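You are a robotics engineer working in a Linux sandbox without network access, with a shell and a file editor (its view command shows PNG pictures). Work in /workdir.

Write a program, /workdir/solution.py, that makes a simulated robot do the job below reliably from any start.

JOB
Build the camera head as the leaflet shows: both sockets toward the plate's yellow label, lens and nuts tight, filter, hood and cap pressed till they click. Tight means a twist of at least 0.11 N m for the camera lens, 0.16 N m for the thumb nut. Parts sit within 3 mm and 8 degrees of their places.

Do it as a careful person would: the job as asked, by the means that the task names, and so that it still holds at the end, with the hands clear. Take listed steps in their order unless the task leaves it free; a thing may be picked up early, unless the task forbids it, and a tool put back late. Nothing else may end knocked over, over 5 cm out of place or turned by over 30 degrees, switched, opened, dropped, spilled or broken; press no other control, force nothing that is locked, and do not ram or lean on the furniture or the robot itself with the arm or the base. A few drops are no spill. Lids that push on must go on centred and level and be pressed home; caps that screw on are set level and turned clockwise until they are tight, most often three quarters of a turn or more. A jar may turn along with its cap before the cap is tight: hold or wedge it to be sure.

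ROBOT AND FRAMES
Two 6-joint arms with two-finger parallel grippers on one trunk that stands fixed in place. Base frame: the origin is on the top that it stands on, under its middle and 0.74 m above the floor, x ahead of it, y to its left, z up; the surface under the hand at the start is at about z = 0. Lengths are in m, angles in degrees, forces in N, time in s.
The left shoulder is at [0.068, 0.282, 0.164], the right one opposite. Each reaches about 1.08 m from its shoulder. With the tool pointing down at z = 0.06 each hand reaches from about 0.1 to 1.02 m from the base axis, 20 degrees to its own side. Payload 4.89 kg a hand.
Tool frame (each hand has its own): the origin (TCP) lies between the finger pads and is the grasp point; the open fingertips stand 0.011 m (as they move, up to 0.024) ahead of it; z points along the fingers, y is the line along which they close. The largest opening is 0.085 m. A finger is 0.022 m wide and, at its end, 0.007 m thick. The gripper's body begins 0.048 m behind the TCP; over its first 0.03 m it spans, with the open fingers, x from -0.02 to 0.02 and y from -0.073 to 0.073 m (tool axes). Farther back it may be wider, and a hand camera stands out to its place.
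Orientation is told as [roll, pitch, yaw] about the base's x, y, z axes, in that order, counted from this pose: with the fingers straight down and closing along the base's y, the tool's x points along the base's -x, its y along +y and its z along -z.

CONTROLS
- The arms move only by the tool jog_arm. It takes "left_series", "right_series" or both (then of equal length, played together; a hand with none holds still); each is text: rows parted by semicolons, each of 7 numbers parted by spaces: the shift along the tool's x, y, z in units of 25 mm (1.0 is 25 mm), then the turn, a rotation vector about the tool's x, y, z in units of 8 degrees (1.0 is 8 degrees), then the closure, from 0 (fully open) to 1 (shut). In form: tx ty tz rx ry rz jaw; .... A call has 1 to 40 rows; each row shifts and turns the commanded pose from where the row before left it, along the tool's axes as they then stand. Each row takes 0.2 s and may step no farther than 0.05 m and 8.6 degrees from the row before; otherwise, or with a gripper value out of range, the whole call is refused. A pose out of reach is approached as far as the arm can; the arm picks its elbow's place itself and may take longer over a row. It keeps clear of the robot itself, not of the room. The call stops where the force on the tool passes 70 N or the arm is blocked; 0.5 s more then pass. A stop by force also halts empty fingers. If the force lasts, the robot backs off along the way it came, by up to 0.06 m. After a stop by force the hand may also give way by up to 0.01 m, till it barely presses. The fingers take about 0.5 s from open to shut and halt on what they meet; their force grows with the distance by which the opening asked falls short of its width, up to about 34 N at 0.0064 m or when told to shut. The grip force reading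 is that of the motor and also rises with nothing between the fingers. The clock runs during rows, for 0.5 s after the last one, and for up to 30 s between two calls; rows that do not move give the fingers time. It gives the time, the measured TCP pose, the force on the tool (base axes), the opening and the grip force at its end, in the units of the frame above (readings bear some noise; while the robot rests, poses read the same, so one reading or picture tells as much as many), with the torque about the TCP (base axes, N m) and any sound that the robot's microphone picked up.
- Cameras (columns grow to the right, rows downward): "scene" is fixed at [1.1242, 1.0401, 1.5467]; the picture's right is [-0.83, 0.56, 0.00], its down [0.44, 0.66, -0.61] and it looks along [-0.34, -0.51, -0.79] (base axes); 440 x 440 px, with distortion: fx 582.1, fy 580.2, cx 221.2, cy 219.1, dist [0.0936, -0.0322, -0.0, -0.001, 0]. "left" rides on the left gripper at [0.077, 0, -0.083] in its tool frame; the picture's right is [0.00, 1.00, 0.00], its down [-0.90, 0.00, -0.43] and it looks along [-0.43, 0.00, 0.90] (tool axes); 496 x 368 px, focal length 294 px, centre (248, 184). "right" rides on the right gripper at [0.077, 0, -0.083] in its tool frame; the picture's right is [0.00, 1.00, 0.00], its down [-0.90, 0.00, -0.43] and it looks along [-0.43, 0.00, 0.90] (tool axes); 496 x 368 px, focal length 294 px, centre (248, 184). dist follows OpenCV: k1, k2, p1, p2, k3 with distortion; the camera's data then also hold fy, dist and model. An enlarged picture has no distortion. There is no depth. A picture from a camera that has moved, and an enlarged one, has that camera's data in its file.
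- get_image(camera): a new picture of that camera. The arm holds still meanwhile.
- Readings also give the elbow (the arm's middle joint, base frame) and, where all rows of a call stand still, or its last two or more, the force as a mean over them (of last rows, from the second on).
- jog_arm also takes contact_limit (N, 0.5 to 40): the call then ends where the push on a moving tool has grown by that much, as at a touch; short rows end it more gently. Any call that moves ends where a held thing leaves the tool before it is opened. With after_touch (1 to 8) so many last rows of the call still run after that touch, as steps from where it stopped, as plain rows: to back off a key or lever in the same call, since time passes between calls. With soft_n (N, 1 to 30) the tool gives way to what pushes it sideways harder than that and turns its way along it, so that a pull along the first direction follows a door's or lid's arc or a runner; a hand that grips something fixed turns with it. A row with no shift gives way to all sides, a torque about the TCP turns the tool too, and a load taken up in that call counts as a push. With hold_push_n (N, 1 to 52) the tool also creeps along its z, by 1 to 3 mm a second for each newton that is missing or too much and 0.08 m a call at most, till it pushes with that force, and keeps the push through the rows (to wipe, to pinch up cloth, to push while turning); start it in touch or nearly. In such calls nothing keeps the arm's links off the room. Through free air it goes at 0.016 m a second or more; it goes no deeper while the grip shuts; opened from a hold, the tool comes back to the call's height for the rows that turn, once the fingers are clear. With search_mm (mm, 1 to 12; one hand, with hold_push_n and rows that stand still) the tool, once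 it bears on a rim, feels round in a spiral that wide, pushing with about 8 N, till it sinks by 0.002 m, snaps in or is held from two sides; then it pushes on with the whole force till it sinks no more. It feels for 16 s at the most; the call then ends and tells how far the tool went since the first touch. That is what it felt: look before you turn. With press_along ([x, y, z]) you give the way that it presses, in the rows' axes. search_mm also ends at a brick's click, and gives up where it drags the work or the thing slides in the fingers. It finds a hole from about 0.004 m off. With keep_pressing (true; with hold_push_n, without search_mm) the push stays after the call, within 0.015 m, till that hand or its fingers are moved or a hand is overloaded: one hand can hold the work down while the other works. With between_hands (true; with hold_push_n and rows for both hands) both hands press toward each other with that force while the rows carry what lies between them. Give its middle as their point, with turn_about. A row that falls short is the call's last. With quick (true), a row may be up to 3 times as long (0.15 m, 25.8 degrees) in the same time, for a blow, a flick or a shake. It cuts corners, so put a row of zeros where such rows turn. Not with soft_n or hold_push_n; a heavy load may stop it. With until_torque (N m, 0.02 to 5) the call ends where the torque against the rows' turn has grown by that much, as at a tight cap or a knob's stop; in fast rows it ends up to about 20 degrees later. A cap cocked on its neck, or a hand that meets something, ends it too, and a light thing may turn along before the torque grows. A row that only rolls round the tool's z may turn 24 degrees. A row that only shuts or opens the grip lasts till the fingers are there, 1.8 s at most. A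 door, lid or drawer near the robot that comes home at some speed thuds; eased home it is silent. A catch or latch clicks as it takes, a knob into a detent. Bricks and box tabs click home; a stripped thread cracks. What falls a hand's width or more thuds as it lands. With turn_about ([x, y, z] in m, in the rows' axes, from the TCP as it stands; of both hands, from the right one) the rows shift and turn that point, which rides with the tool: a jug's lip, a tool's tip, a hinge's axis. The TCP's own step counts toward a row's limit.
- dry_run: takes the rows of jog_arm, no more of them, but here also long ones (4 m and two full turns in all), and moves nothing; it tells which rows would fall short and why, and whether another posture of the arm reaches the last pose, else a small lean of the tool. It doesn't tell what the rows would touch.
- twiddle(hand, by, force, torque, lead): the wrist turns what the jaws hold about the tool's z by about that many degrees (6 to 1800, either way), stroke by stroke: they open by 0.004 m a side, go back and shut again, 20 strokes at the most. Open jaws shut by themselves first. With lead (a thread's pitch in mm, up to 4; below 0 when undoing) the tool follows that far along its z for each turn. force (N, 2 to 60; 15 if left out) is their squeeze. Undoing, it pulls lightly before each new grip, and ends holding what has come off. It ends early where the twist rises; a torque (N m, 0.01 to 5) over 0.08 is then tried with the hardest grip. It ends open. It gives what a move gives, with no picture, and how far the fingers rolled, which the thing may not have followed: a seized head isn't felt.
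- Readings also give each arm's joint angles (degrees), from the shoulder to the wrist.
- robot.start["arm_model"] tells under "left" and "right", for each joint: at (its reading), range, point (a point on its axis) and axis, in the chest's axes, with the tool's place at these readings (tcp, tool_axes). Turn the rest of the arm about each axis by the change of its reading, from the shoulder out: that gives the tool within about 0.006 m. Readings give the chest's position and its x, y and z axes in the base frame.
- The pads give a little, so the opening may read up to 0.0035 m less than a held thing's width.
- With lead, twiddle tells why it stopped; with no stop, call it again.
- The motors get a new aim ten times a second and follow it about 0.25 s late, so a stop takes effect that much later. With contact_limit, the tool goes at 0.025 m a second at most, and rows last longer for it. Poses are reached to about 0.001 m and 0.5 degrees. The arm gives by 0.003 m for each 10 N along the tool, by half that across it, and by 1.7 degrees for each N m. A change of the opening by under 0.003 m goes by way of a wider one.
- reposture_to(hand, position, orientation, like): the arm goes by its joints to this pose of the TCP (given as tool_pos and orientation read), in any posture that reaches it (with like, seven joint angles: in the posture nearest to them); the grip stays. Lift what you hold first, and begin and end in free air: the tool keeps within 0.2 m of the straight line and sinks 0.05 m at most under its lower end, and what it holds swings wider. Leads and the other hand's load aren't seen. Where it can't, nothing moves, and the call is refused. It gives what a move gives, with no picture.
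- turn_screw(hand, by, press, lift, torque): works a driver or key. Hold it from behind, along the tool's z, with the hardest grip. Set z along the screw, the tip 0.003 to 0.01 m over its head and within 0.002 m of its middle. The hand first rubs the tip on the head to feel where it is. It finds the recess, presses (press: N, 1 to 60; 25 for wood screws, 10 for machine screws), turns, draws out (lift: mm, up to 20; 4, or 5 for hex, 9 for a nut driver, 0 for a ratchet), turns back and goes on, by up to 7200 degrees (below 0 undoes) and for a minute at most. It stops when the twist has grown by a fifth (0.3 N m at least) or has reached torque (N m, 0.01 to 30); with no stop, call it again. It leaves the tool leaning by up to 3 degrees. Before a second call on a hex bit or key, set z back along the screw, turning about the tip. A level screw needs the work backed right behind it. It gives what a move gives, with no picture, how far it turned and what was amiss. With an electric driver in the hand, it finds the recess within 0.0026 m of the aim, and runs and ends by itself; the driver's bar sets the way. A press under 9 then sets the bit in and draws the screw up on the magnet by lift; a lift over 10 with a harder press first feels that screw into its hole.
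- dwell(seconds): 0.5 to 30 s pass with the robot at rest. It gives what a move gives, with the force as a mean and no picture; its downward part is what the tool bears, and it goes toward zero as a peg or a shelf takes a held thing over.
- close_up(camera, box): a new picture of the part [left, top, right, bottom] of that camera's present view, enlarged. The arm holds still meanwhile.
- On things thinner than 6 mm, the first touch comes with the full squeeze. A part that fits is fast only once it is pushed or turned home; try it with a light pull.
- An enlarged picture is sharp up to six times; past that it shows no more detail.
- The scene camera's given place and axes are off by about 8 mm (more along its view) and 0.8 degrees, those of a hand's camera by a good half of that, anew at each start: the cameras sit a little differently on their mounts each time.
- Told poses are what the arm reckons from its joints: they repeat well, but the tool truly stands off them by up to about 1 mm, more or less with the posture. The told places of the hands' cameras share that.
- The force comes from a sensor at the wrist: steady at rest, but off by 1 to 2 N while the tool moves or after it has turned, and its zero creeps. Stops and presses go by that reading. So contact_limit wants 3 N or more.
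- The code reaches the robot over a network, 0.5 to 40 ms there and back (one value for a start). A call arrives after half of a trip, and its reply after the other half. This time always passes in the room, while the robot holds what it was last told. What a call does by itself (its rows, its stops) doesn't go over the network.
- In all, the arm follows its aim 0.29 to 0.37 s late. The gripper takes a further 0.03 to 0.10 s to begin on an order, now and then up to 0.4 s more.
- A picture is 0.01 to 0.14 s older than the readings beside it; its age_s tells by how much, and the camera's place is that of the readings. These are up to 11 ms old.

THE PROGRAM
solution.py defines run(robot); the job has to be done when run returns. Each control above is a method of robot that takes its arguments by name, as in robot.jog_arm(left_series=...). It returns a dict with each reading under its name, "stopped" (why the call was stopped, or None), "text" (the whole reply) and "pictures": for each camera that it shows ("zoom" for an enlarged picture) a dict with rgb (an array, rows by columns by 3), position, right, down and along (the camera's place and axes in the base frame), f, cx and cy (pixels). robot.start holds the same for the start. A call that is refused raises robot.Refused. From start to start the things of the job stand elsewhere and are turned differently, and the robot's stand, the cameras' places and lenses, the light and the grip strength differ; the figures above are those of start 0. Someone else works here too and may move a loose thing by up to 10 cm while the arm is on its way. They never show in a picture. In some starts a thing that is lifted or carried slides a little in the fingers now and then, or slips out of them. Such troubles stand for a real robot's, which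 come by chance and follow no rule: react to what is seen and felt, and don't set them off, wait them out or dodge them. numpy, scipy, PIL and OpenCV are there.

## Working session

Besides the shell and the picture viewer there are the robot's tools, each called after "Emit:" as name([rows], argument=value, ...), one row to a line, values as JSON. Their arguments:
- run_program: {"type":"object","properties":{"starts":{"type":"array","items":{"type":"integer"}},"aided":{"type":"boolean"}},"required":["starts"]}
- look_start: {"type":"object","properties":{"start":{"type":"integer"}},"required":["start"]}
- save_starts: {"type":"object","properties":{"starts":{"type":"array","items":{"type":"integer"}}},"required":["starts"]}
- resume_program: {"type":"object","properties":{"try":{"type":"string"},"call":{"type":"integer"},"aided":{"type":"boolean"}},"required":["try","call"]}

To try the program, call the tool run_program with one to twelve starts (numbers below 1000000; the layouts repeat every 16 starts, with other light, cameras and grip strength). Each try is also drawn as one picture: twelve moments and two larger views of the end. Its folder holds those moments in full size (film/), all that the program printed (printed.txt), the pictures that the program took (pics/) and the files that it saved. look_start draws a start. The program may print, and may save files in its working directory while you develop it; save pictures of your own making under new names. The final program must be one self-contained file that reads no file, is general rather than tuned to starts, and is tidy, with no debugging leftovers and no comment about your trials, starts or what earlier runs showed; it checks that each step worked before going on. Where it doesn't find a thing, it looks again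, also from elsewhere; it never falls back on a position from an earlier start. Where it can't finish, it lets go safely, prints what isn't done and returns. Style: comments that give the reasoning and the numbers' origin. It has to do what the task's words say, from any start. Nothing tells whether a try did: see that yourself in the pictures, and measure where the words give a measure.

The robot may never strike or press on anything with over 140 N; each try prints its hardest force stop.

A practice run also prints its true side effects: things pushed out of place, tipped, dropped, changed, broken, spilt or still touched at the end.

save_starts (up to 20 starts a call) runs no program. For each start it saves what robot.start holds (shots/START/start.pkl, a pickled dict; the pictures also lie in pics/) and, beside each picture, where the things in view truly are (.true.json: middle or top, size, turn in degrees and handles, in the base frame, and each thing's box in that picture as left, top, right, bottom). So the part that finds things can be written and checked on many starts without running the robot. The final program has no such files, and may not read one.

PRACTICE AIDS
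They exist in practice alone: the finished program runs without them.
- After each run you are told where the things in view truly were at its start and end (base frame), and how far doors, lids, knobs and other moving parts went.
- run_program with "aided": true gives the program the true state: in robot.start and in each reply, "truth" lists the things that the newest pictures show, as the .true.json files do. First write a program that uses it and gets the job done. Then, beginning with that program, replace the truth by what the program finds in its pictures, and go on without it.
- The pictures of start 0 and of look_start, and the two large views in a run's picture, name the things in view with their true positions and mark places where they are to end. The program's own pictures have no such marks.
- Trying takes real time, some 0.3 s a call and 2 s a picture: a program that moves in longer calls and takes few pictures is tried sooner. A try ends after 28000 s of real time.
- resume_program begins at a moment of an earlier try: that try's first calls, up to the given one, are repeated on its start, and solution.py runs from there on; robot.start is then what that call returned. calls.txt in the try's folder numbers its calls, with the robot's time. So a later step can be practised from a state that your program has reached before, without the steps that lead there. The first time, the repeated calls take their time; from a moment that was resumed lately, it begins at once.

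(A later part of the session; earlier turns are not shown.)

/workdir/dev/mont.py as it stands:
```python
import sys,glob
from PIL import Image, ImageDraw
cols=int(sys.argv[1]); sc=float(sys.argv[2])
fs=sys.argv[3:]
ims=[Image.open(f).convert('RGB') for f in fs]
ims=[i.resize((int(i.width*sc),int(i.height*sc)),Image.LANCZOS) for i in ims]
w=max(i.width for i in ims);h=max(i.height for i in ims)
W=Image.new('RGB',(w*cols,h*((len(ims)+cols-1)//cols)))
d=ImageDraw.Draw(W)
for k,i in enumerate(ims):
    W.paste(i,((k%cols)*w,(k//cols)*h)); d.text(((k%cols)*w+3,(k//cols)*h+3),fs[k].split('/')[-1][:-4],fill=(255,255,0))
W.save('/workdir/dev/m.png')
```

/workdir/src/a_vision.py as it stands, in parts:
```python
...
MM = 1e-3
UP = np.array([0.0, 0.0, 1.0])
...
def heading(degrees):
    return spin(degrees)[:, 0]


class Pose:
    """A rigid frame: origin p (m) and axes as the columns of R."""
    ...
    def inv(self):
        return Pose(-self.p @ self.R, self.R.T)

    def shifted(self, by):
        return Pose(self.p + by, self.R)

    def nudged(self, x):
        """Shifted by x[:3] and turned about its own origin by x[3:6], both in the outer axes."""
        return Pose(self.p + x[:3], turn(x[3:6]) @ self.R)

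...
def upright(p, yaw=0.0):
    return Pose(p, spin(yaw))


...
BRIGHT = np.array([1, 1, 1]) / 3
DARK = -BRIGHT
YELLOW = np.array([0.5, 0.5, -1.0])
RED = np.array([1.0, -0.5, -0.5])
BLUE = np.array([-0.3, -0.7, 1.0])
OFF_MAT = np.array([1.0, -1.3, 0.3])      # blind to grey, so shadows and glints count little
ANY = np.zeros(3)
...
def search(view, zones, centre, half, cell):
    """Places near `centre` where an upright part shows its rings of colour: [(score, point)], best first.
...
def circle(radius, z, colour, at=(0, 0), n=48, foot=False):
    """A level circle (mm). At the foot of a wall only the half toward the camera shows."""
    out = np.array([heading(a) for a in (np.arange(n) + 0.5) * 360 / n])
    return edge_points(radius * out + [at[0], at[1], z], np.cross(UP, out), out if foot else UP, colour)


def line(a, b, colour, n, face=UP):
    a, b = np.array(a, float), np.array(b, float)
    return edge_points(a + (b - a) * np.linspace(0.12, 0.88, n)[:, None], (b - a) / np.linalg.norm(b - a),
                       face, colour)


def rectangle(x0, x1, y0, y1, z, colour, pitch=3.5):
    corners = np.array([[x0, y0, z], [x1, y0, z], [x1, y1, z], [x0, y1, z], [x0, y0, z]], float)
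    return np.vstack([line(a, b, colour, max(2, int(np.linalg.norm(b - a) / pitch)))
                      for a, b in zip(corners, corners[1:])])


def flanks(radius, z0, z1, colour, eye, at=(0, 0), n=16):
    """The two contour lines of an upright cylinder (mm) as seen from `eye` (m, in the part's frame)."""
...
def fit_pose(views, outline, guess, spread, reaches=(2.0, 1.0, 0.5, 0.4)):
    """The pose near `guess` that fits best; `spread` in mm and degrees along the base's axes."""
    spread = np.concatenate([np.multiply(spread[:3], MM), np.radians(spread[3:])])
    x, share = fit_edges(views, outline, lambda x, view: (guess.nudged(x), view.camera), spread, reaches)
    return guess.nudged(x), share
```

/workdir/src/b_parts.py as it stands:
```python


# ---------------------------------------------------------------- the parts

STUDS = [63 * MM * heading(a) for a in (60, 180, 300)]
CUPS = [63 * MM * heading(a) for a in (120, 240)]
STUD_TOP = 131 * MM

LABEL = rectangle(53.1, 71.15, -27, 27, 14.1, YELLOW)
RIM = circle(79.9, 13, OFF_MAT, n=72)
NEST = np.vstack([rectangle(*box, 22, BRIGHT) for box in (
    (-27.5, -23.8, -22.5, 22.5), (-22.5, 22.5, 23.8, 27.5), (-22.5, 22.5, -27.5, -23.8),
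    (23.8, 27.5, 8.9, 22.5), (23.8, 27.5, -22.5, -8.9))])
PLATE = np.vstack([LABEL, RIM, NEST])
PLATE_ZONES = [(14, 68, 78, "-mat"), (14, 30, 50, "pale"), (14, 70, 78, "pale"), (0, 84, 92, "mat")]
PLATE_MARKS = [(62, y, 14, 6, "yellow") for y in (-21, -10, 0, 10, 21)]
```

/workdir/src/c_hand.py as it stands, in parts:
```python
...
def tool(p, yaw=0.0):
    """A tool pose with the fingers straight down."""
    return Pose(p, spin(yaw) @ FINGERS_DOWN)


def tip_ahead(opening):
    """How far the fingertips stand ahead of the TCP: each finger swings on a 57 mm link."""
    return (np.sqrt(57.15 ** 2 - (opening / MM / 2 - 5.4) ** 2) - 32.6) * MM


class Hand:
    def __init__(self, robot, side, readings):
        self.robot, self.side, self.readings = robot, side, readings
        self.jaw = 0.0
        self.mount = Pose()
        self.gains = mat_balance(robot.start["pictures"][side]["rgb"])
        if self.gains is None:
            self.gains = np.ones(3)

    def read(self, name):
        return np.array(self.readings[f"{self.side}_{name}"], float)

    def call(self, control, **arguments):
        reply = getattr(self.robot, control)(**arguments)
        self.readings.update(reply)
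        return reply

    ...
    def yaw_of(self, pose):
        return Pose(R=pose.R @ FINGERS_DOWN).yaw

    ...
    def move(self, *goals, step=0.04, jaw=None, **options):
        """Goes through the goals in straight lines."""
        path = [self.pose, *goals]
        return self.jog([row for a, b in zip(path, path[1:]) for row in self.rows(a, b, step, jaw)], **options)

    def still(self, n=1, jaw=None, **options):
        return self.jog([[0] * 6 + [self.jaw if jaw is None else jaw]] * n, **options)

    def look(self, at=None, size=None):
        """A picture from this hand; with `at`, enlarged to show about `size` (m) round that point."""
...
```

View /workdir/dev/m1.png

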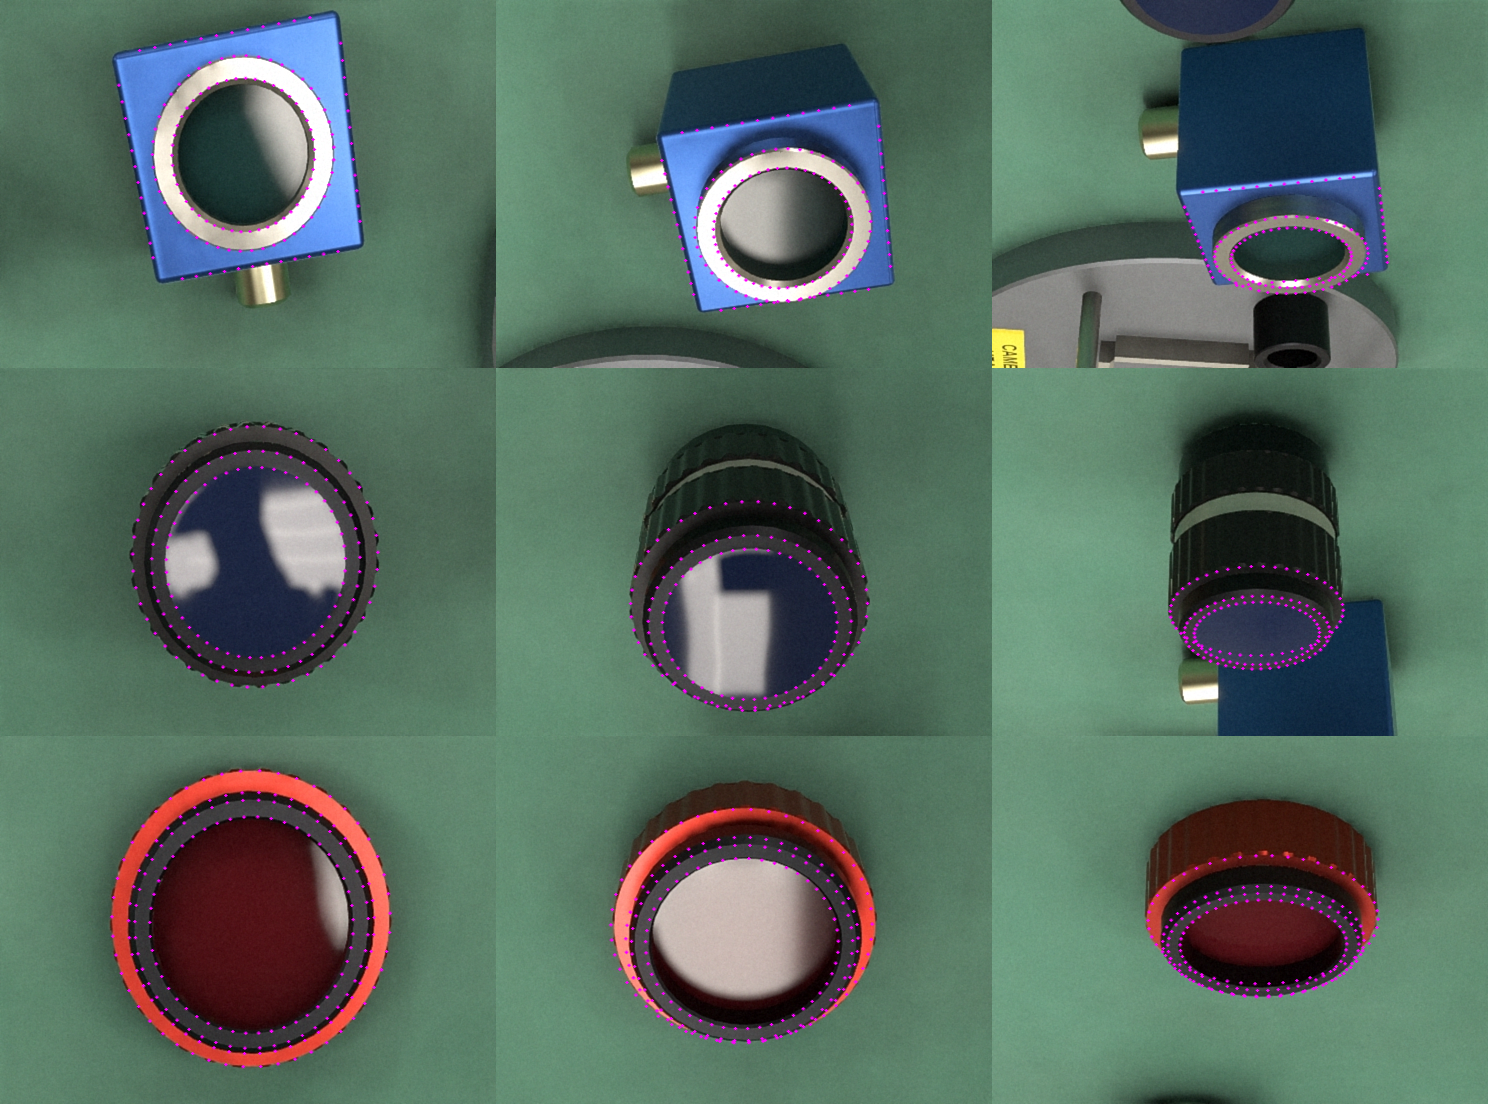

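View /workdir/dev/m2.png

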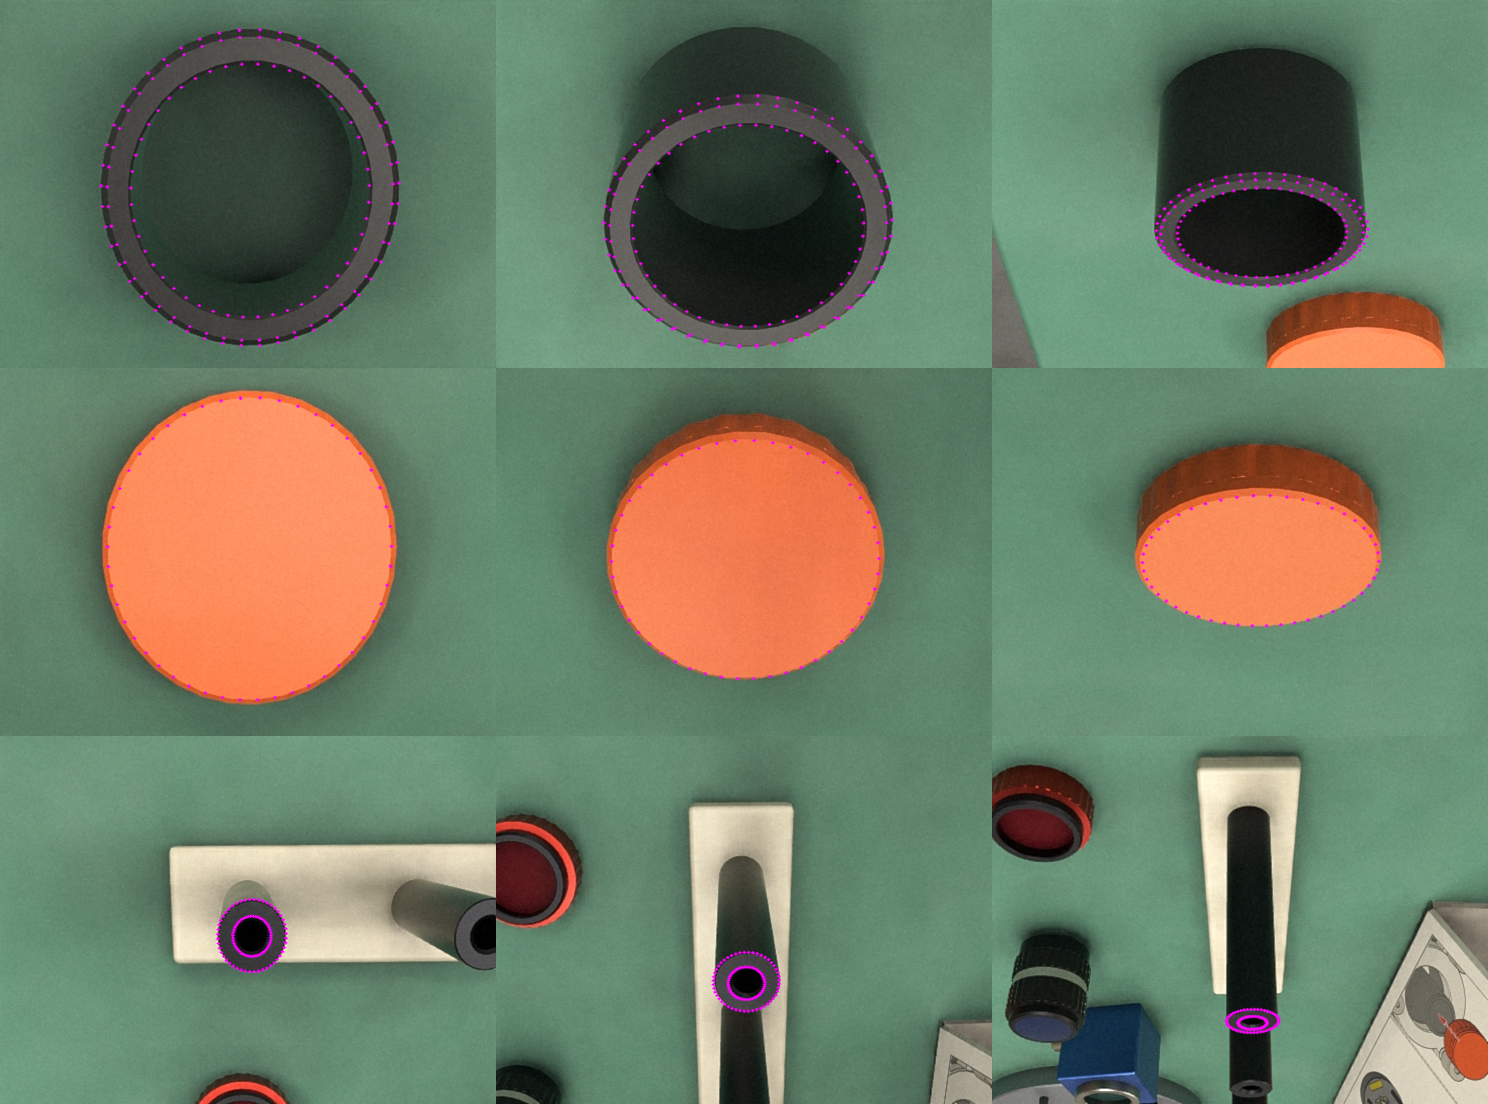

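```bash
cd /workdir; cat >> src/b_parts.py <<'E'


def lugs(radius, z, colour, n=20):
    return [circle(radius, z, colour, stud[:2] / MM, n) for stud in STUDS]


@dataclass
class Part:
    name: str
    side: str             # the hand on whose half of the table it lies
    height: float         # mm, as are the next four
    radius: float         # of its footprint
    width: float          # between the fingers
    tips: float           # the fingertips' height over its foot
    seat: float           # its foot's height in the finished head
    zones: list
    edges: list
    wall: tuple = None    # radius, from, to and colour of a cylinder whose contour is fitted too
    marks: list = None    # what tells its turn, if that matters
    period: float = 360.0
    stand: float = 0.0

    def outline(self, eye):
        return np.vstack(self.edges + ([flanks(*self.wall, eye)] if self.wall else []))


CAMERA = Part(
    "camera", "right", 48, 36, 44, 22, 14,
    [(42, 19, 22, "blue"), (48, 14, 17, "-mat"), (48, 0, 12, "-blue"), (42, 32, 36, "-blue")],
    [rectangle(-21.4, 21.4, -21.4, 21.4, 41.8, BLUE), circle(17.45, 47.6, -BLUE), circle(13.7, 48, ANY)],
    marks=[(x, y, 42, 2.5, "blue") for x in (-18, 18) for y in (-18, 18)], period=90)
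LENS = Part(
    "lens", "right", 45, 18, 36, 28, 57,
    [(45, 13.5, 17, "black"), (45, 0, 12, "-mat"), (45, 0, 12, "-red"), (45, 0, 12, "-black"), (42, 20, 24, "-black")],
    [circle(12.5, 45, ANY), circle(14.5, 45, BRIGHT), circle(17.45, 40.2, ANY)])
FILTER = Part(
    "filter", "right", 16, 19.5, 39, 2.5, 97,
    [(11, 17, 19, "red"), (16, 14, 16, "dark"), (16, 0, 12, "-mat"), (11, 21.5, 25, "-red")],
    [circle(19.25, 10.8, RED), circle(16.7, 14.9, -RED), circle(15.85, 15.6, BRIGHT), circle(13.85, 15.6, ANY)])
LASER = Part(
    "laser", "left", 46, 7.5, 15, 30, 14,
    [(46, 0, 2.5, "red"), (46, 4.5, 7, "dark"), (46, 4.5, 9, "-red")],
    [circle(3.05, 46.2, RED, n=32), circle(7, 0, YELLOW, foot=True, n=32)], wall=(7, 2, 32, YELLOW))
TUBE = Part(
    "spacer", "right", 83, 8, 16, 62, 14,
    [(83, 0, 7.5, "black"), (83, 9.5, 13, "-black"), (0, 10, 16, "white")],
    [circle(8, 82.5, ANY), circle(4.4, 83, DARK, n=32), circle(8, 0, ANY, foot=True, n=32)], wall=(8, 2, 60, ANY), stand=8)
RING = Part(
    "ring light", "left", 18, 74, 20, 10, 97,
    [(18, 37, 49, "white"), (18, 50.5, 53, "dark"), (18, 0, 25, "-white"), (18, 33, 35, "dark")],
    [circle(49.9, 18.3, BRIGHT, n=60), circle(35.7, 18.3, DARK), *lugs(4.6, 18.2, DARK), *lugs(9.5, 18, ANY),
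     line((56, -11.75, 17.4), (73.3, -11.75, 17.4), ANY, 6), line((73.3, -11.75, 17.4), (73.3, 11.75, 17.4), ANY, 8),
     line((73.3, 11.75, 17.4), (56, 11.75, 17.4), ANY, 6)],
    marks=[(*(s[:2] / MM), 18, 7, "black") for s in STUDS] + [(65, y, 17, 5, "black") for y in (-6, 6)])
DIFFUSER = Part(
    "diffuser", "left", 9, 73, 20, 1.5, 115,
    [(9, 34, 52, "white"), (9, 0, 29, "mat"), (9, 55, 60, "-white"), (9, 49, 52, "white"), (9, 34, 36, "white"),
     (9, 55, 60, "-black")],
    [circle(52.9, 8.5, BRIGHT, n=60), circle(32.75, 8.3, DARK), *lugs(3.55, 8.4, DARK), *lugs(9.45, 9, BRIGHT)],
    marks=[(*(s[:2] / MM), 9, 8, "white") for s in STUDS], period=120)
NUT = Part(
    "nut", "left", 14, 12.5, 25, 3.5, 124,
    [(14, 5, 11, "pale"), (14, 0, 2.5, "dark"), (14, 14, 18, "mat")],
    [circle(11.55, 14, OFF_MAT), circle(3.75, 14, ANY, n=24)])
HOOD = Part(
    "hood", "right", 32, 21.5, 43, 20, 108,
    [(32, 18, 21, "black"), (32, 0, 15, "dark"), (32, 0, 15, "-blue"), (32, 23, 27, "-black"), (32, 18, 21, "grey")],
    [circle(21.45, 31, OFF_MAT), circle(20.5, 31.8, BRIGHT), circle(17.4, 31.8, DARK)])
CAP = Part(
    "cap", "right", 12, 25.5, 51, 2, 134,
    [(12, 0, 23, "red"), (12, 0, 23, "-dark"), (12, 20, 24, "red"), (12, 27, 31, "-red")],
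    [circle(24.5, 12, BRIGHT, n=60), circle(25.3, 0, RED, foot=True)])
E
sed -i '1s/^/from dataclasses import dataclass\n\n/' src/a_vision.py
cat > dev/x2.py <<'E'

def truth(r,name): return [t for t in r['truth'] if t['name']==name]
def show(h,tag,r=None):
    p=h.pose
    extra=[l for l in (r['text'].split('\n') if r else []) if not l.startswith(('t:','left_','right_','chest','left j','right j'))]
    print(f"[{h.robot._n}] {tag}: t={h.readings['t']} p={(p.p/MM).round(1).tolist()} o={h.read('orientation').tolist()} F={h.read('ft_force').tolist()} M={h.read('torque').tolist()} w={h.opening/MM:.1f} g={h.read('finger_force')}",' | '.join(extra)[:400])
def jawfor(w): return float(np.clip(1-w/85,0,1))
def tr(h,name):
    r=h.robot.get_image(camera='scene')
    print('   truth',[(t['centre'],t['yaw'],t['tilt'],t['foot_top_z']) for t in truth(r,name)])
def pick(h,part,pose,yaw,off=np.zeros(3),gap=14,safe=0.19):
    z=part.tips*MM+tip_ahead(part.width*MM)
    g=pose(off)+z*UP
    p=h.pose;p.p[2]=max(p.p[2],safe)
    h.move(p,tool([*g[:2],safe],yaw),tool(g+UP*0.06,yaw),jaw=jawfor(part.width+gap))
    top=pose.p+UP*part.height*MM*.7
    v=h.look(top,(2*part.radius+22+part.height*.5)*MM)
    f=search(v,part.zones,pose.p,0.012,0.5*MM)
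    new,share=fit_pose([v],part.outline,Pose(f[0][1],pose.R),(3,3,.1,.05,.05,5 if part.marks else .01))
    print(part.name,'search',round(f[0][0],2),'fit',(new.p/MM).round(2),round(new.yaw,2),round(share,2),'moved',((new.p-pose.p)/MM).round(1))
    if part.marks: yaw+=new.yaw-pose.yaw
    g=new(off)+z*UP
    r=h.move(tool(g+UP*0.04,yaw),tool(g,yaw),step=0.012);show(h,'down',r)
    r=h.still(4,jaw=1);show(h,'shut',r)
    held=h.pose.inv()@new
    inhand(h,part,held)
    r=h.move(tool([*g[:2],safe+ (0.05 if part is TUBE else 0)],yaw),step=0.03);show(h,'lift',r)
    return held
def inhand(h,part,held):
    pose=h.pose@held
    v=h.look(pose.p+UP*part.height*MM*.6,(2*part.radius+14+part.height*.5)*MM)
    new,share=fit_pose([v],part.outline,pose,(2,2,2,2,2,3 if part.marks else .01))
    d=pose.inv()@new
    print('   inhand',part.name,(d.p/MM).round(2),Rotation.from_matrix(d.R).as_rotvec(degrees=True).round(2),round(share,2),'held',(held.p/MM).round(2))
    return h.pose.inv()@new
def carry(h,part,held,target,yaw,above):
    # target: the part's foot pose
    R=tool([0,0,0],yaw).R
    g=Pose(target.p-R@held.p,R)
    z=max(h.pose.p[2],0.15+held.p[2])
    h.move(Pose([*h.pose.p[:2],z],h.pose.R),Pose([*g.p[:2],z],R),g.shifted(UP*above),step=0.03)
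    inhand(h,part,held)
    show(h,'over');print('   aim',(g.p/MM).round(1))
    return g
def lower(h,g,depth=0.002,limit=4):
    r=h.move(g.shifted(-UP*depth),step=0.002,contact_limit=limit);show(h,'lower',r)
    print('   foot over seat',((h.pose.p-g.p)/MM).round(2))
def release(h,part,gap=10,up=0.19):
    r=h.still(3,jaw=jawfor(part.width+gap));show(h,'open',r)
    p=h.pose;p.p[2]=max(up,p.p[2]+0.04);r=h.move(p,step=0.02)
def run(robot):
    S=robot.start;rd=dict(S)
    L=Hand(robot,'left',rd);R=Hand(robot,'right',rd)
    for h,c in((L,[-1.39,3.24,3.26,.088,.149,-.004]),(R,[-2.69,.78,12.38,-.363,-.187,.251])):
        h.mount=Pose().nudged(np.array(c)*[MM,MM,MM,.017453,.017453,.017453])
    plate=upright([.51217,.09787,0],-9.43)
    L.move(tool([0.52,0.42,0.30]))
    R.move(tool([0.52,-0.1,0.25]));R.look()
    cam=upright([.47686,-.04281,0],9.24)
    held=pick(R,CAMERA,cam,9.24,gap=20)
    yaw=plate.yaw+R.yaw_of(R.pose)-(R.pose@held).yaw
    g=carry(R,CAMERA,held,upright(plate.p+UP*0.014),yaw,0.022)
    R.look(plate.p+UP*.03,0.17)
    lower(R,g);release(R,CAMERA);tr(R,'inspection camera')
    held=pick(R,LENS,upright([.49277,-.1266,0]),0)
    g=carry(R,LENS,held,upright(plate.p+UP*0.057),plate.yaw,0.025)
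    R.look(plate.p+UP*.062,0.08)
    lower(R,g);tr(R,'camera lens')
    r=R.still(3,hold_push_n=4);show(R,'push',r)
    for k in range(3):
        r=R.call('twiddle',hand='right',by=720,force=15,torque=0.14,lead=0.8);show(R,'twiddle',r);print({k:v for k,v in r.items() if not k.startswith(('left_','right_','chest','truth','text'))})
        tr(R,'camera lens')
        if r['stopped']: break
    R.jaw=jawfor(R.opening/MM)
    release(R,LENS)
    held=pick(R,FILTER,upright([.47712,-.22581,0]),0)
    g=carry(R,FILTER,held,upright(plate.p+UP*0.097),plate.yaw,0.025)
    R.look(plate.p+UP*.102,0.07)
    lower(R,g,0.004);tr(R,'lens filter')
    for F in (8,16,24,32):
        r=R.still(4,hold_push_n=F);show(R,f'push{F}',r)
    release(R,FILTER);tr(R,'lens filter')
    R.look(plate.p+UP*.1,0.1)
E
cat src/a_vision.py src/b_parts.py src/c_hand.py src/d_cal.py dev/x2.py > solution.py
```

```text
(no output)
```

Emit:
run_program(starts=[14], aided=true)

```text
start 14: the program ran to its end; ended at 180 s after 55 calls; force stops 0; side effects: none; picture: runs/008_start14/film.png
truly, at the start (base frame, m): head plate middle [0.512, 0.097, 0.065], turned 81.0 degrees; inspection camera middle [0.484, -0.042, 0.024], turned 99.0 degrees; line laser middle [0.57, 0.227, 0.023], turned 114.0 degrees; line laser middle [0.516, 0.238, 0.023], turned 60.0 degrees; spacer tube middle [0.4, -0.225, 0.05], turned 90.0 degrees; spacer tube middle [0.4, -0.17, 0.05], turned 90.0 degrees; spacer tube middle [0.4, -0.115, 0.05], turned 90.0 degrees; ring light middle [0.413, 0.318, 0.009], turned 91.0 degrees; diffuser ring middle [0.41, 0.508, 0.005], turned 108.0 degrees; camera lens middle [0.493, -0.128, 0.023], turned 101.0 degrees; lens filter middle [0.477, -0.227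, 0.008], turned 91.0 degrees; lens hood middle [0.632, -0.233, 0.016], turned 115.0 degrees; lens cap middle [0.604, -0.127, 0.006], turned 71.0 degrees; thumb nut middle [0.539, 0.4, 0.007], turned 60.0 degrees; thumb nut middle [0.65, 0.322, 0.007], turned 93.0 degrees; thumb nut middle [0.587, 0.35, 0.007], turned 91.0 degrees
truly, at the end (base frame, m): head plate middle [0.512, 0.097, 0.065], turned 81.0 degrees; inspection camera middle [0.519, 0.096, 0.038], turned 81.0 degrees; line laser middle [0.57, 0.227, 0.023], turned 114.0 degrees; line laser middle [0.516, 0.238, 0.023], turned 60.0 degrees; spacer tube middle [0.4, -0.225, 0.05], turned 90.0 degrees; spacer tube middle [0.4, -0.17, 0.05], turned 90.0 degrees; spacer tube middle [0.4, -0.115, 0.05], turned 90.0 degrees; ring light middle [0.413, 0.318, 0.009], turned 91.0 degrees; diffuser ring middle [0.41, 0.508, 0.005], turned 108.0 degrees; camera lens middle [0.512, 0.097, 0.081], turned 71.0 degrees; lens filter middle [0.512, 0.097, 0.106], turned 82.0 degrees; lens hood middle [0.632, -0.233, 0.016], turned 115.0 degrees; lens cap middle [0.604, -0.127, 0.006], turned 71.0 degrees; thumb nut middle [0.539, 0.4, 0.007], turned 60.0 degrees; thumb nut middle [0.65, 0.322, 0.007], turned 93.0 degrees; thumb nut middle [0.587, 0.35, 0.007], turned 91.0 degrees
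ne, 't': 139.5, 'fingers rolled': 720.0, 'strokes': 6, 'pictures': {}}
   truth [([0.512, 0.097, 0.081], 94.0, 0, [0.058, 0.103])]
[34] twiddle: t=152.1 p=[511.6, 96.7, 113.0] o=[-0.1, -0.3, -28.1] F=[-0.9, -0.8, -0.1] M=[0.1, -0.13, -0.03] w=52.5 g=0.0 fingers rolled: 9.0 | strokes: 2 | stopped: the twist at the wrist rose to the torque asked for
{'stopped': 'the twist at the wrist rose to the torque asked for', 't': 152.1, 'fingers rolled': 9.0, 'strokes': 2, 'pictures': {}}
   truth [([0.512, 0.097, 0.081], 72.0, 0, [0.058, 0.103])]
[36] open: t=153.6 p=[511.6, 96.7, 113.0] o=[-0.1, -0.3, -28.1] F=[-0.7, -0.9, -0.6] M=[0.11, -0.11, -0.03] w=46.5 g=0.0 
filter search 0.91 fit [ 4.7716e+02 -2.2613e+02 -7.0000e-02] 0.0 0.73 moved [ 0.  -0.3 -0.1]
[40] down: t=160.3 p=[477.8, -226.0, 25.3] o=[-0.1, 0.0, -0.2] F=[0.4, 0.7, 0.2] M=[-0.07, 0.05, 0.01] w=53.1 g=0.1 
[41] shut: t=162.0 p=[477.8, -226.1, 25.3] o=[-0.1, 0.0, -0.2] F=[0.6, 0.9, -0.1] M=[-0.1, 0.09, 0.01] w=38.9 g=22.0 
   inhand filter [ 0.69  1.09 -0.16] [ 0.38 -1.29  0.  ] 0.44 held [6.400e-01 1.000e-02 2.537e+01]
[43] lift: t=163.8 p=[477.1, -226.6, 190.5] o=[-0.1, 0.0, -0.2] F=[0.4, 1.1, 0.1] M=[-0.16, 0.05, 0.0] w=38.9 g=22.5 
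   inhand filter [ 0.36  1.04 -0.33] [ 0.33 -1.43  0.01] 0.36 held [6.400e-01 1.000e-02 2.537e+01]
[45] over: t=167.3 p=[511.1, 98.1, 148.3] o=[0.4, 0.0, -9.2] F=[-0.1, 0.5, 0.0] M=[-0.07, -0.01, -0.01] w=38.9 g=22.0 
   aim [512.8  97.8 122.4]
[47] lower: t=170.5 p=[512.8, 97.9, 126.8] o=[-0.2, 0.2, -9.2] F=[0.6, -0.7, 0.1] M=[0.0, 0.03, 0.0] w=38.9 g=21.8 stopped in row 13 (right hand): the force on the tool changed by as much as was asked; the commanded pose now lies on the row's line, as far along as the tool got
   foot over seat [-0.    0.14  4.43]
   truth [([0.512, 0.098, 0.11], 82.0, 0, [0.101, 0.118])]
[49] push8: t=172.0 p=[512.6, 97.8, 123.6] o=[-0.3, 0.0, -9.3] F=[1.2, -3.4, 6.6] M=[-0.07, 0.1, -0.03] w=38.9 g=21.7 heard: snap
[50] push16: t=173.4 p=[512.6, 97.8, 118.4] o=[-0.1, 0.0, -9.3] F=[0.3, -3.5, 8.9] M=[0.01, -0.02, -0.01] w=38.9 g=21.5 
[51] push24: t=175.0 p=[512.7, 98.1, 106.7] o=[-0.1, 0.0, -9.3] F=[-1.2, -3.3, 10.9] M=[-0.04, 0.02, -0.02] w=38.9 g=21.2 
[52] push32: t=176.5 p=[512.8, 97.5, 88.6] o=[-0.1, -0.1, -9.4] F=[0.4, -4.1, 10.3] M=[-0.04, 0.09, -0.03] w=39.3 g=20.2 
[53] open: t=178.3 p=[512.8, 97.3, 88.7] o=[0.0, 0.0, -9.4] F=[-0.2, 0.0, -0.1] M=[0.0, -0.04, 0.01] w=48.8 g=0.1 
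   truth [([0.512, 0.097, 0.106], 82.0, 0, [0.098, 0.114])]
```

```bash
cd /workdir; cat $(ls -d runs/* | tail -1)/printed.txt | cut -c1-520
```

```text
camera search 0.93 fit [ 4.7642e+02 -4.2720e+01  7.0000e-02] 9.24 0.78 moved [-0.4  0.1  0.1]
[7] down: t=6.7 p=[476.1, -43.0, 44.4] o=[0.1, 0.0, 9.2] F=[0.3, 0.8, 0.5] M=[-0.1, 0.05, 0.02] w=64.0 g=0.1 
[8] shut: t=8.3 p=[476.1, -43.2, 44.4] o=[0.1, 0.0, 9.2] F=[0.8, 0.3, 0.8] M=[-0.05, 0.14, 0.02] w=43.9 g=21.7 
   inhand camera [ 0.37  0.54 -0.21] [-0.38 -0.08  0.18] 0.73 held [-0.39  0.35 44.33]
[10] lift: t=10.0 p=[476.2, -42.2, 190.2] o=[0.1, 0.1, 9.2] F=[0.4, 0.6, -1.0] M=[-0.09, 0.06, 0.0] w=43.9 g=21.9 
   inhand camera [0.06 0.48 0.22] [-0.09 -0.23  0.01] 0.65 held [-0.39  0.35 44.33]
[12] over: t=12.6 p=[511.9, 98.0, 79.5] o=[-0.1, -0.2, -9.5] F=[0.0, 0.1, -1.4] M=[-0.01, 0.0, -0.01] w=43.9 g=21.9 
   aim [511.7  97.6  58.3]
[14] lower: t=15.4 p=[511.7, 97.5, 63.6] o=[-0.1, -0.2, -9.4] F=[-0.1, -0.9, -1.4] M=[0.11, -0.01, -0.01] w=43.9 g=21.6 stopped in row 11 (right hand): the force on the tool changed by as much as was asked; the commanded pose now lies on the row's line, as far along as the tool got
   foot over seat [-0.03 -0.09  5.27]
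[15] open: t=16.8 p=[511.8, 97.4, 63.6] o=[0.1, 0.2, -9.5] F=[0.1, -0.7, -0.2] M=[0.09, 0.02, 0.0] w=54.5 g=0.1 
   truth [([0.519, 0.096, 0.038], 81.0, 0, [0.014, 0.062])]
lens search 0.76 fit [ 4.9070e+02 -1.2709e+02 -1.0000e-02] 0.0 0.28 moved [-2.1 -0.5 -0. ]
[20] down: t=23.2 p=[490.8, -126.8, 51.0] o=[-0.2, 0.0, -0.2] F=[0.0, 0.3, 0.1] M=[-0.04, 0.0, 0.02] w=50.5 g=0.1 
[21] shut: t=24.9 p=[490.7, -126.8, 51.4] o=[-0.1, 0.0, -0.2] F=[1.0, -0.1, 0.7] M=[0.03, 0.14, 0.01] w=34.7 g=22.2 
   inhand lens [ 0.2   0.26 -0.11] [-0.27  0.21 -0.  ] 0.25 held [ 0.   -0.2  51.41]
[23] lift: t=26.5 p=[489.6, -127.2, 189.6] o=[-0.1, 0.0, -0.2] F=[0.8, 0.1, -1.2] M=[-0.01, 0.11, 0.01] w=34.7 g=21.4 
   inhand lens [-0.45 -0.11  0.18] [-1.15  0.42  0.  ] 0.33 held [ 0.   -0.2  51.41]
[25] over: t=29.6 p=[511.5, 98.9, 133.6] o=[0.1, -0.1, -9.2] F=[0.2, -0.2, -1.0] M=[0.02, 0.04, 0.0] w=34.7 g=22.1 
   aim [512.2  98.1 108.4]
[27] lower: t=32.7 p=[513.2, 97.6, 113.4] o=[0.1, -0.1, -9.2] F=[-0.3, -0.4, 0.3] M=[0.05, -0.05, 0.0] w=34.7 g=21.6 stopped in row 13 (right hand): the force on the tool changed by as much as was asked; the commanded pose now lies on the row's line, as far along as the tool got
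   foot over seat [ 1.   -0.47  4.99]
   truth [([0.515, 0.097, 0.085], 92.0, 0, [0.062, 0.107])]
[29] push: t=33.9 p=[513.3, 97.7, 113.4] o=[0.1, -0.2, -9.2] F=[-0.9, -1.1, 4.8] M=[0.04, -0.02, -0.01] w=34.7 g=21.9 
[30] twiddle: t=85.9 p=[512.3, 97.0, 112.5] o=[-0.1, -0.5, -9.0] F=[-0.2, 0.3, 0.1] M=[-0.04, -0.03, -0.01] w=52.5 g=0.1 fingers rolled: 720.0 | strokes: 6
{'stopped': None, 't': 85.9, 'fingers rolled': 720.0, 'strokes': 6, 'pictures': {}}
   truth [([0.512, 0.097, 0.082], 93.0, 0, [0.06, 0.105])]
[32] twiddle: t=139.5 p=[511.5, 96.1, 112.1] o=[-0.3, -0.2, -8.6] F=[-0.1, 0.2, 0.1] M=[-0.02, 0.01, 0.0] w=52.5 g=0.0 fingers rolled: 720.0 | strokes: 6
{'stopped': None, 't': 139.5, 'fingers rolled': 720.0, 'strokes': 6, 'pictures': {}}
   truth [([0.512, 0.097, 0.081], 94.0, 0, [0.058, 0.103])]
[34] twiddle: t=152.1 p=[511.6, 96.7, 113.0] o=[-0.1, -0.3, -28.1] F=[-0.9, -0.8, -0.1] M=[0.1, -0.13, -0.03] w=52.5 g=0.0 fingers rolled: 9.0 | strokes: 2 | stopped: the twist at the wrist rose to the torque asked for
{'stopped': 'the twist at the wrist rose to the torque asked for', 't': 152.1, 'fingers rolled': 9.0, 'strokes': 2, 'pictures': {}}
   truth [([0.512, 0.097, 0.081], 72.0, 0, [0.058, 0.103])]
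[36] open: t=153.6 p=[511.6, 96.7, 113.0] o=[-0.1, -0.3, -28.1] F=[-0.7, -0.9, -0.6] M=[0.11, -0.11, -0.03] w=46.5 g=0.0 
filter search 0.91 fit [ 4.7716e+02 -2.2613e+02 -7.0000e-02] 0.0 0.73 moved [ 0.  -0.3 -0.1]
[40] down: t=160.3 p=[477.8, -226.0, 25.3] o=[-0.1, 0.0, -0.2] F=[0.4, 0.7, 0.2] M=[-0.07, 0.05, 0.01] w=53.1 g=0.1 
[41] shut: t=162.0 p=[477.8, -226.1, 25.3] o=[-0.1, 0.0, -0.2] F=[0.6, 0.9, -0.1] M=[-0.1, 0.09, 0.01] w=38.9 g=22.0 
   inhand filter [ 0.69  1.09 -0.16] [ 0.38 -1.29  0.  ] 0.44 held [6.400e-01 1.000e-02 2.537e+01]
[43] lift: t=163.8 p=[477.1, -226.6, 190.5] o=[-0.1, 0.0, -0.2] F=[0.4, 1.1, 0.1] M=[-0.16, 0.05, 0.0] w=38.9 g=22.5 
   inhand filter [ 0.36  1.04 -0.33] [ 0.33 -1.43  0.01] 0.36 held [6.400e-01 1.000e-02 2.537e+01]
[45] over: t=167.3 p=[511.1, 98.1, 148.3] o=[0.4, 0.0, -9.2] F=[-0.1, 0.5, 0.0] M=[-0.07, -0.01, -0.01] w=38.9 g=22.0 
   aim [512.8  97.8 122.4]
[47] lower: t=170.5 p=[512.8, 97.9, 126.8] o=[-0.2, 0.2, -9.2] F=[0.6, -0.7, 0.1] M=[0.0, 0.03, 0.0] w=38.9 g=21.8 stopped in row 13 (right hand): the force on the tool changed by as much as was asked; the commanded pose now lies on the row's line, as far along as the tool got
   foot over seat [-0.    0.14  4.43]
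   truth [([0.512, 0.098, 0.11], 82.0, 0, [0.101, 0.118])]
[49] push8: t=172.0 p=[512.6, 97.8, 123.6] o=[-0.3, 0.0, -9.3] F=[1.2, -3.4, 6.6] M=[-0.07, 0.1, -0.03] w=38.9 g=21.7 heard: snap
[50] push16: t=173.4 p=[512.6, 97.8, 118.4] o=[-0.1, 0.0, -9.3] F=[0.3, -3.5, 8.9] M=[0.01, -0.02, -0.01] w=38.9 g=21.5 
[51] push24: t=175.0 p=[512.7, 98.1, 106.7] o=[-0.1, 0.0, -9.3] F=[-1.2, -3.3, 10.9] M=[-0.04, 0.02, -0.02] w=38.9 g=21.2 
[52] push32: t=176.5 p=[512.8, 97.5, 88.6] o=[-0.1, -0.1, -9.4] F=[0.4, -4.1, 10.3] M=[-0.04, 0.09, -0.03] w=39.3 g=20.2 
[53] open: t=178.3 p=[512.8, 97.3, 88.7] o=[0.0, 0.0, -9.4] F=[-0.2, 0.0, -0.1] M=[0.0, -0.04, 0.01] w=48.8 g=0.1 
   truth [([0.512, 0.097, 0.106], 82.0, 0, [0.098, 0.114])]
```

```bash
cd /workdir; python3 dev/mont.py 4 0.9 $(ls runs/008_start14/pics/*zoom.png)
```

```text
(no output)
```

View /workdir/dev/m.png

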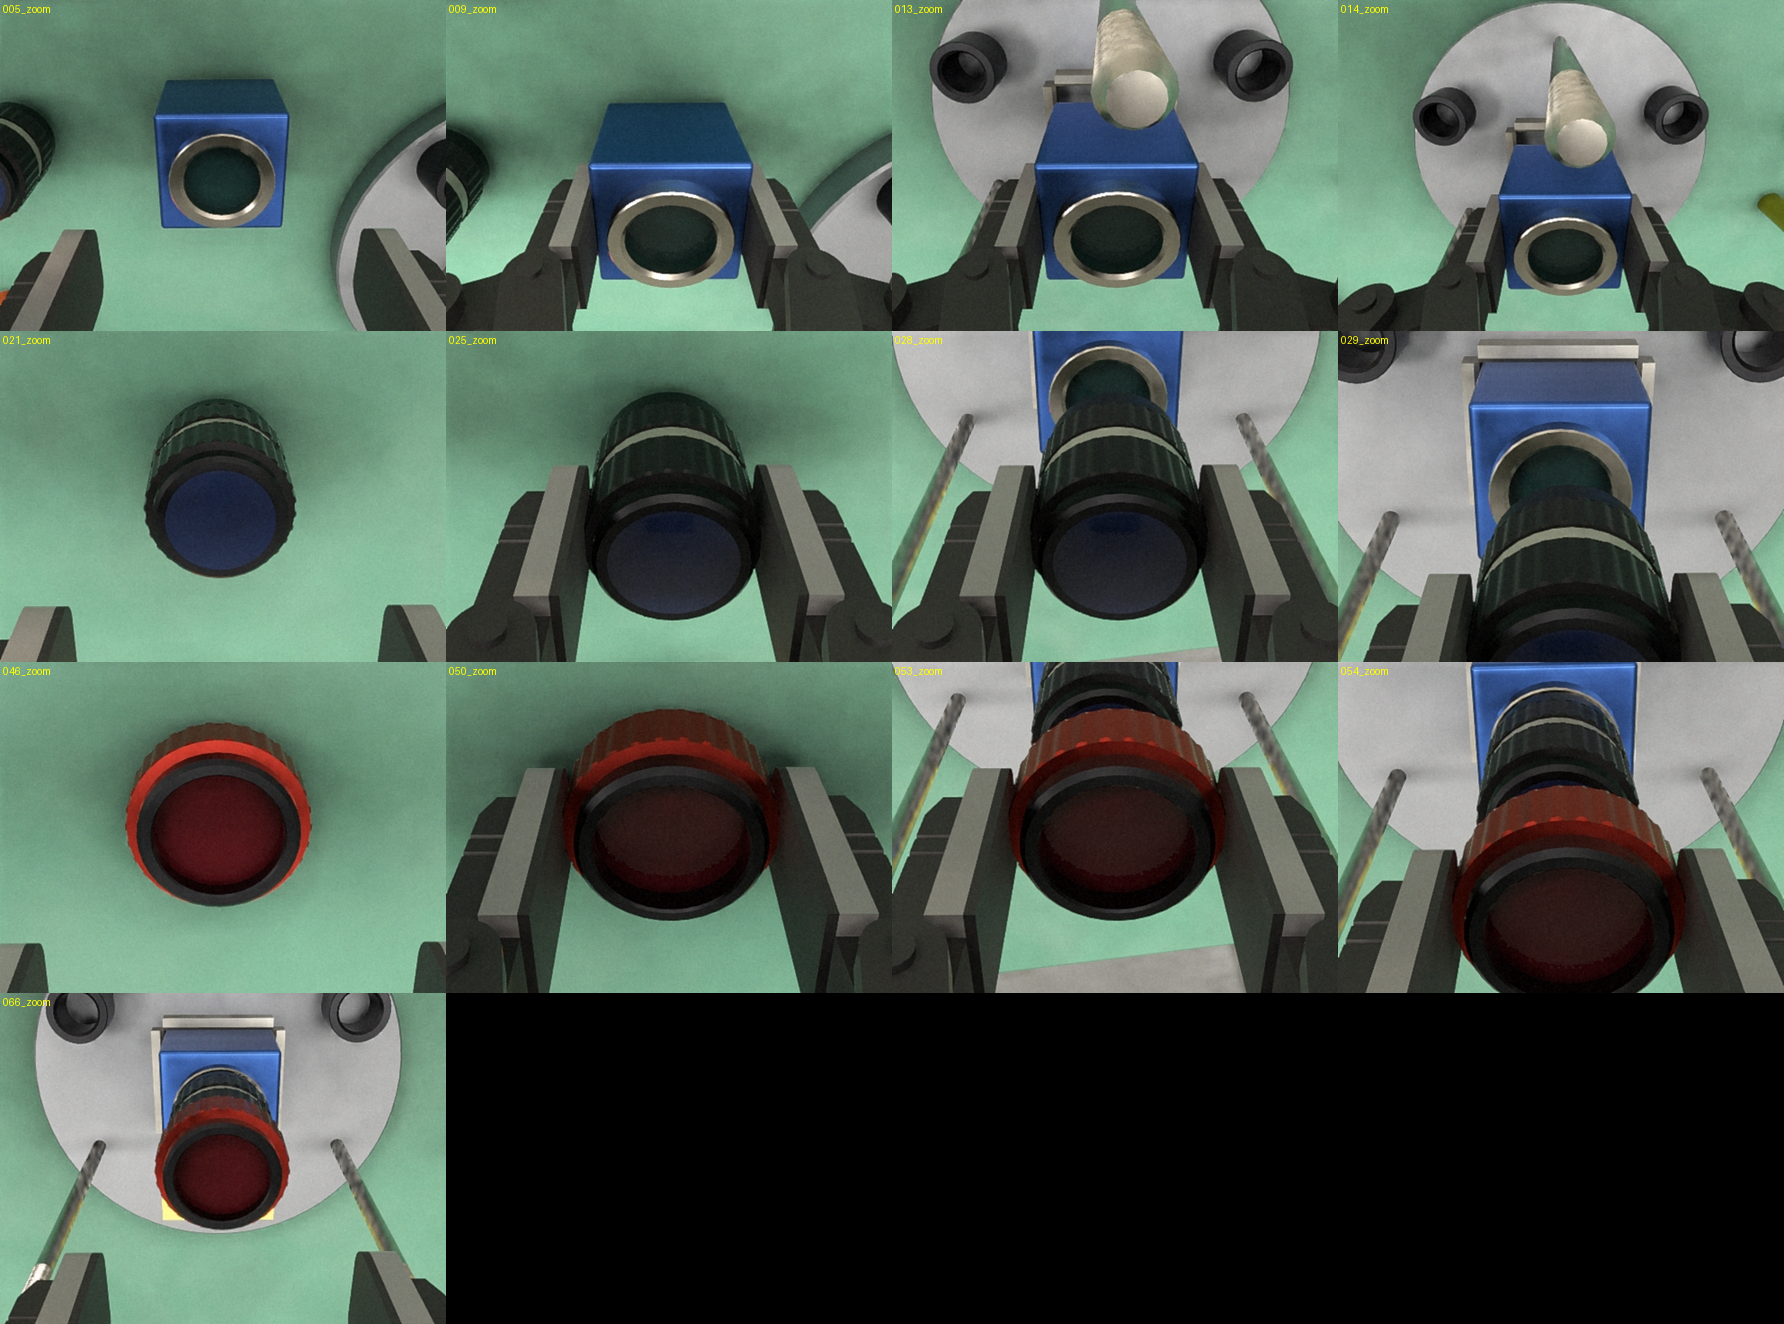

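```bash
cd /workdir; tail -3 runs/008_start14/calls.txt; sed -i 's/"lens", "right", 45, 18, 36, 28, 57/"lens", "right", 45, 18, 36, 28, 58/; s/"filter", "right", 16, 19.5, 39, 2.5, 97/"filter", "right", 16, 19.5, 39, 2.5, 98/; s/"ring light", "left", 18, 74, 20, 10, 97/"ring light", "left", 18, 74, 20, 11, 97/' src/b_parts.py
python3 - <<'E'
s=open('dev/x2.py').read()
open('dev/xlib.py','w').write(s[:s.index('def run(robot)')]+'''
def setup(robot):
    rd=dict(robot.start)
    L=Hand(robot,'left',rd);R=Hand(robot,'right',rd)
    for h,c in((L,[-1.39,3.24,3.26,.088,.149,-.004]),(R,[-2.69,.78,12.38,-.363,-.187,.251])):
        h.mount=Pose().nudged(np.array(c)*[MM,MM,MM,.017453,.017453,.017453]);h.jaw=jawfor(h.opening/MM)
    return L,R,upright([.51217,.09787,0],-9.43)
''')
E
sed -i 's/self.gains = mat_balance(robot.start\["pictures"\]\[side\]\["rgb"\])/self.gains = None/' src/c_hand.py
cat > dev/x3.py <<'E'
def run(robot):
    L,R,plate=setup(robot)
    R.move(tool([0.47,-0.25,0.22]));R.look()
    L.move(tool([0.55,0.3,0.2]));L.look()
    for k,(p,y) in enumerate((([.5695,.2279,0],-60),([.516,.239,0],60))):
        held=pick(L,LASER,upright(p),0 if k==0 else -20,gap=12)
        g=carry(L,LASER,held,upright(plate(CUPS[k])+UP*.014),plate.yaw+y,0.03)
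        L.look(plate(CUPS[k])+UP*.03,0.09)
        lower(L,g);release(L,LASER)
    tr(L,'line laser')
    L.move(tool([0.47,0.38,0.2]))
    for k in range(3):
        held=pick(R,TUBE,upright([.4001,-.224+.055*k,.008]),90 if k==0 else 0,gap=12)
        t=plate(STUDS[k])
        g=carry(R,TUBE,held,upright(t+UP*.131),plate.yaw+[60,0,-60][k],0.012)
        R.look(t+UP*.135,0.04)
        lower(R,g,0.012)
        g=g.shifted(UP*(.014-.131))
        r=R.move(g.shifted(UP*.004),step=0.01,contact_limit=6);show(R,'slide',r)
        lower(R,g);release(R,TUBE)
    tr(R,'spacer tube')
    R.move(tool([0.5,-0.25,0.22]))
    for part,pose,nm in((RING,upright([.41184,.31912,0],1.4),'ring light'),(DIFFUSER,upright([.41882,.5122,0],18.1),'diffuser ring')):
        held=pick(L,part,pose,pose.yaw+30,off=0.0421*heading(120),gap=14)
        print('   weight',L.call('dwell',seconds=1)['left_ft_force'],L.read('torque'))
        held=inhand(L,part,held);tr(L,nm)
        yaw=plate.yaw+L.yaw_of(L.pose)-(L.pose@held).yaw
        g=carry(L,part,held,upright(plate.p+UP*part.seat*MM),yaw,0.141-part.seat*MM)
        L.look()
        lower(L,g,limit=5);tr(L,nm);release(L,part,gap=5);tr(L,nm)
    held=pick(L,NUT,upright([.53896,.40151,0]),0,gap=14)
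    t=plate(STUDS[0])
    g=carry(L,NUT,held,upright(t+UP*.131),plate.yaw+90,0.012)
    L.look(t+UP*.135,0.06)
    lower(L,g,0.008);tr(L,'thumb nut')
E
cat src/a_vision.py src/b_parts.py src/c_hand.py src/d_cal.py dev/xlib.py dev/x3.py > solution.py
```

```text
53 180.2 s jog_arm
54 180.2 s get_image
55 180.2 s close_up
```

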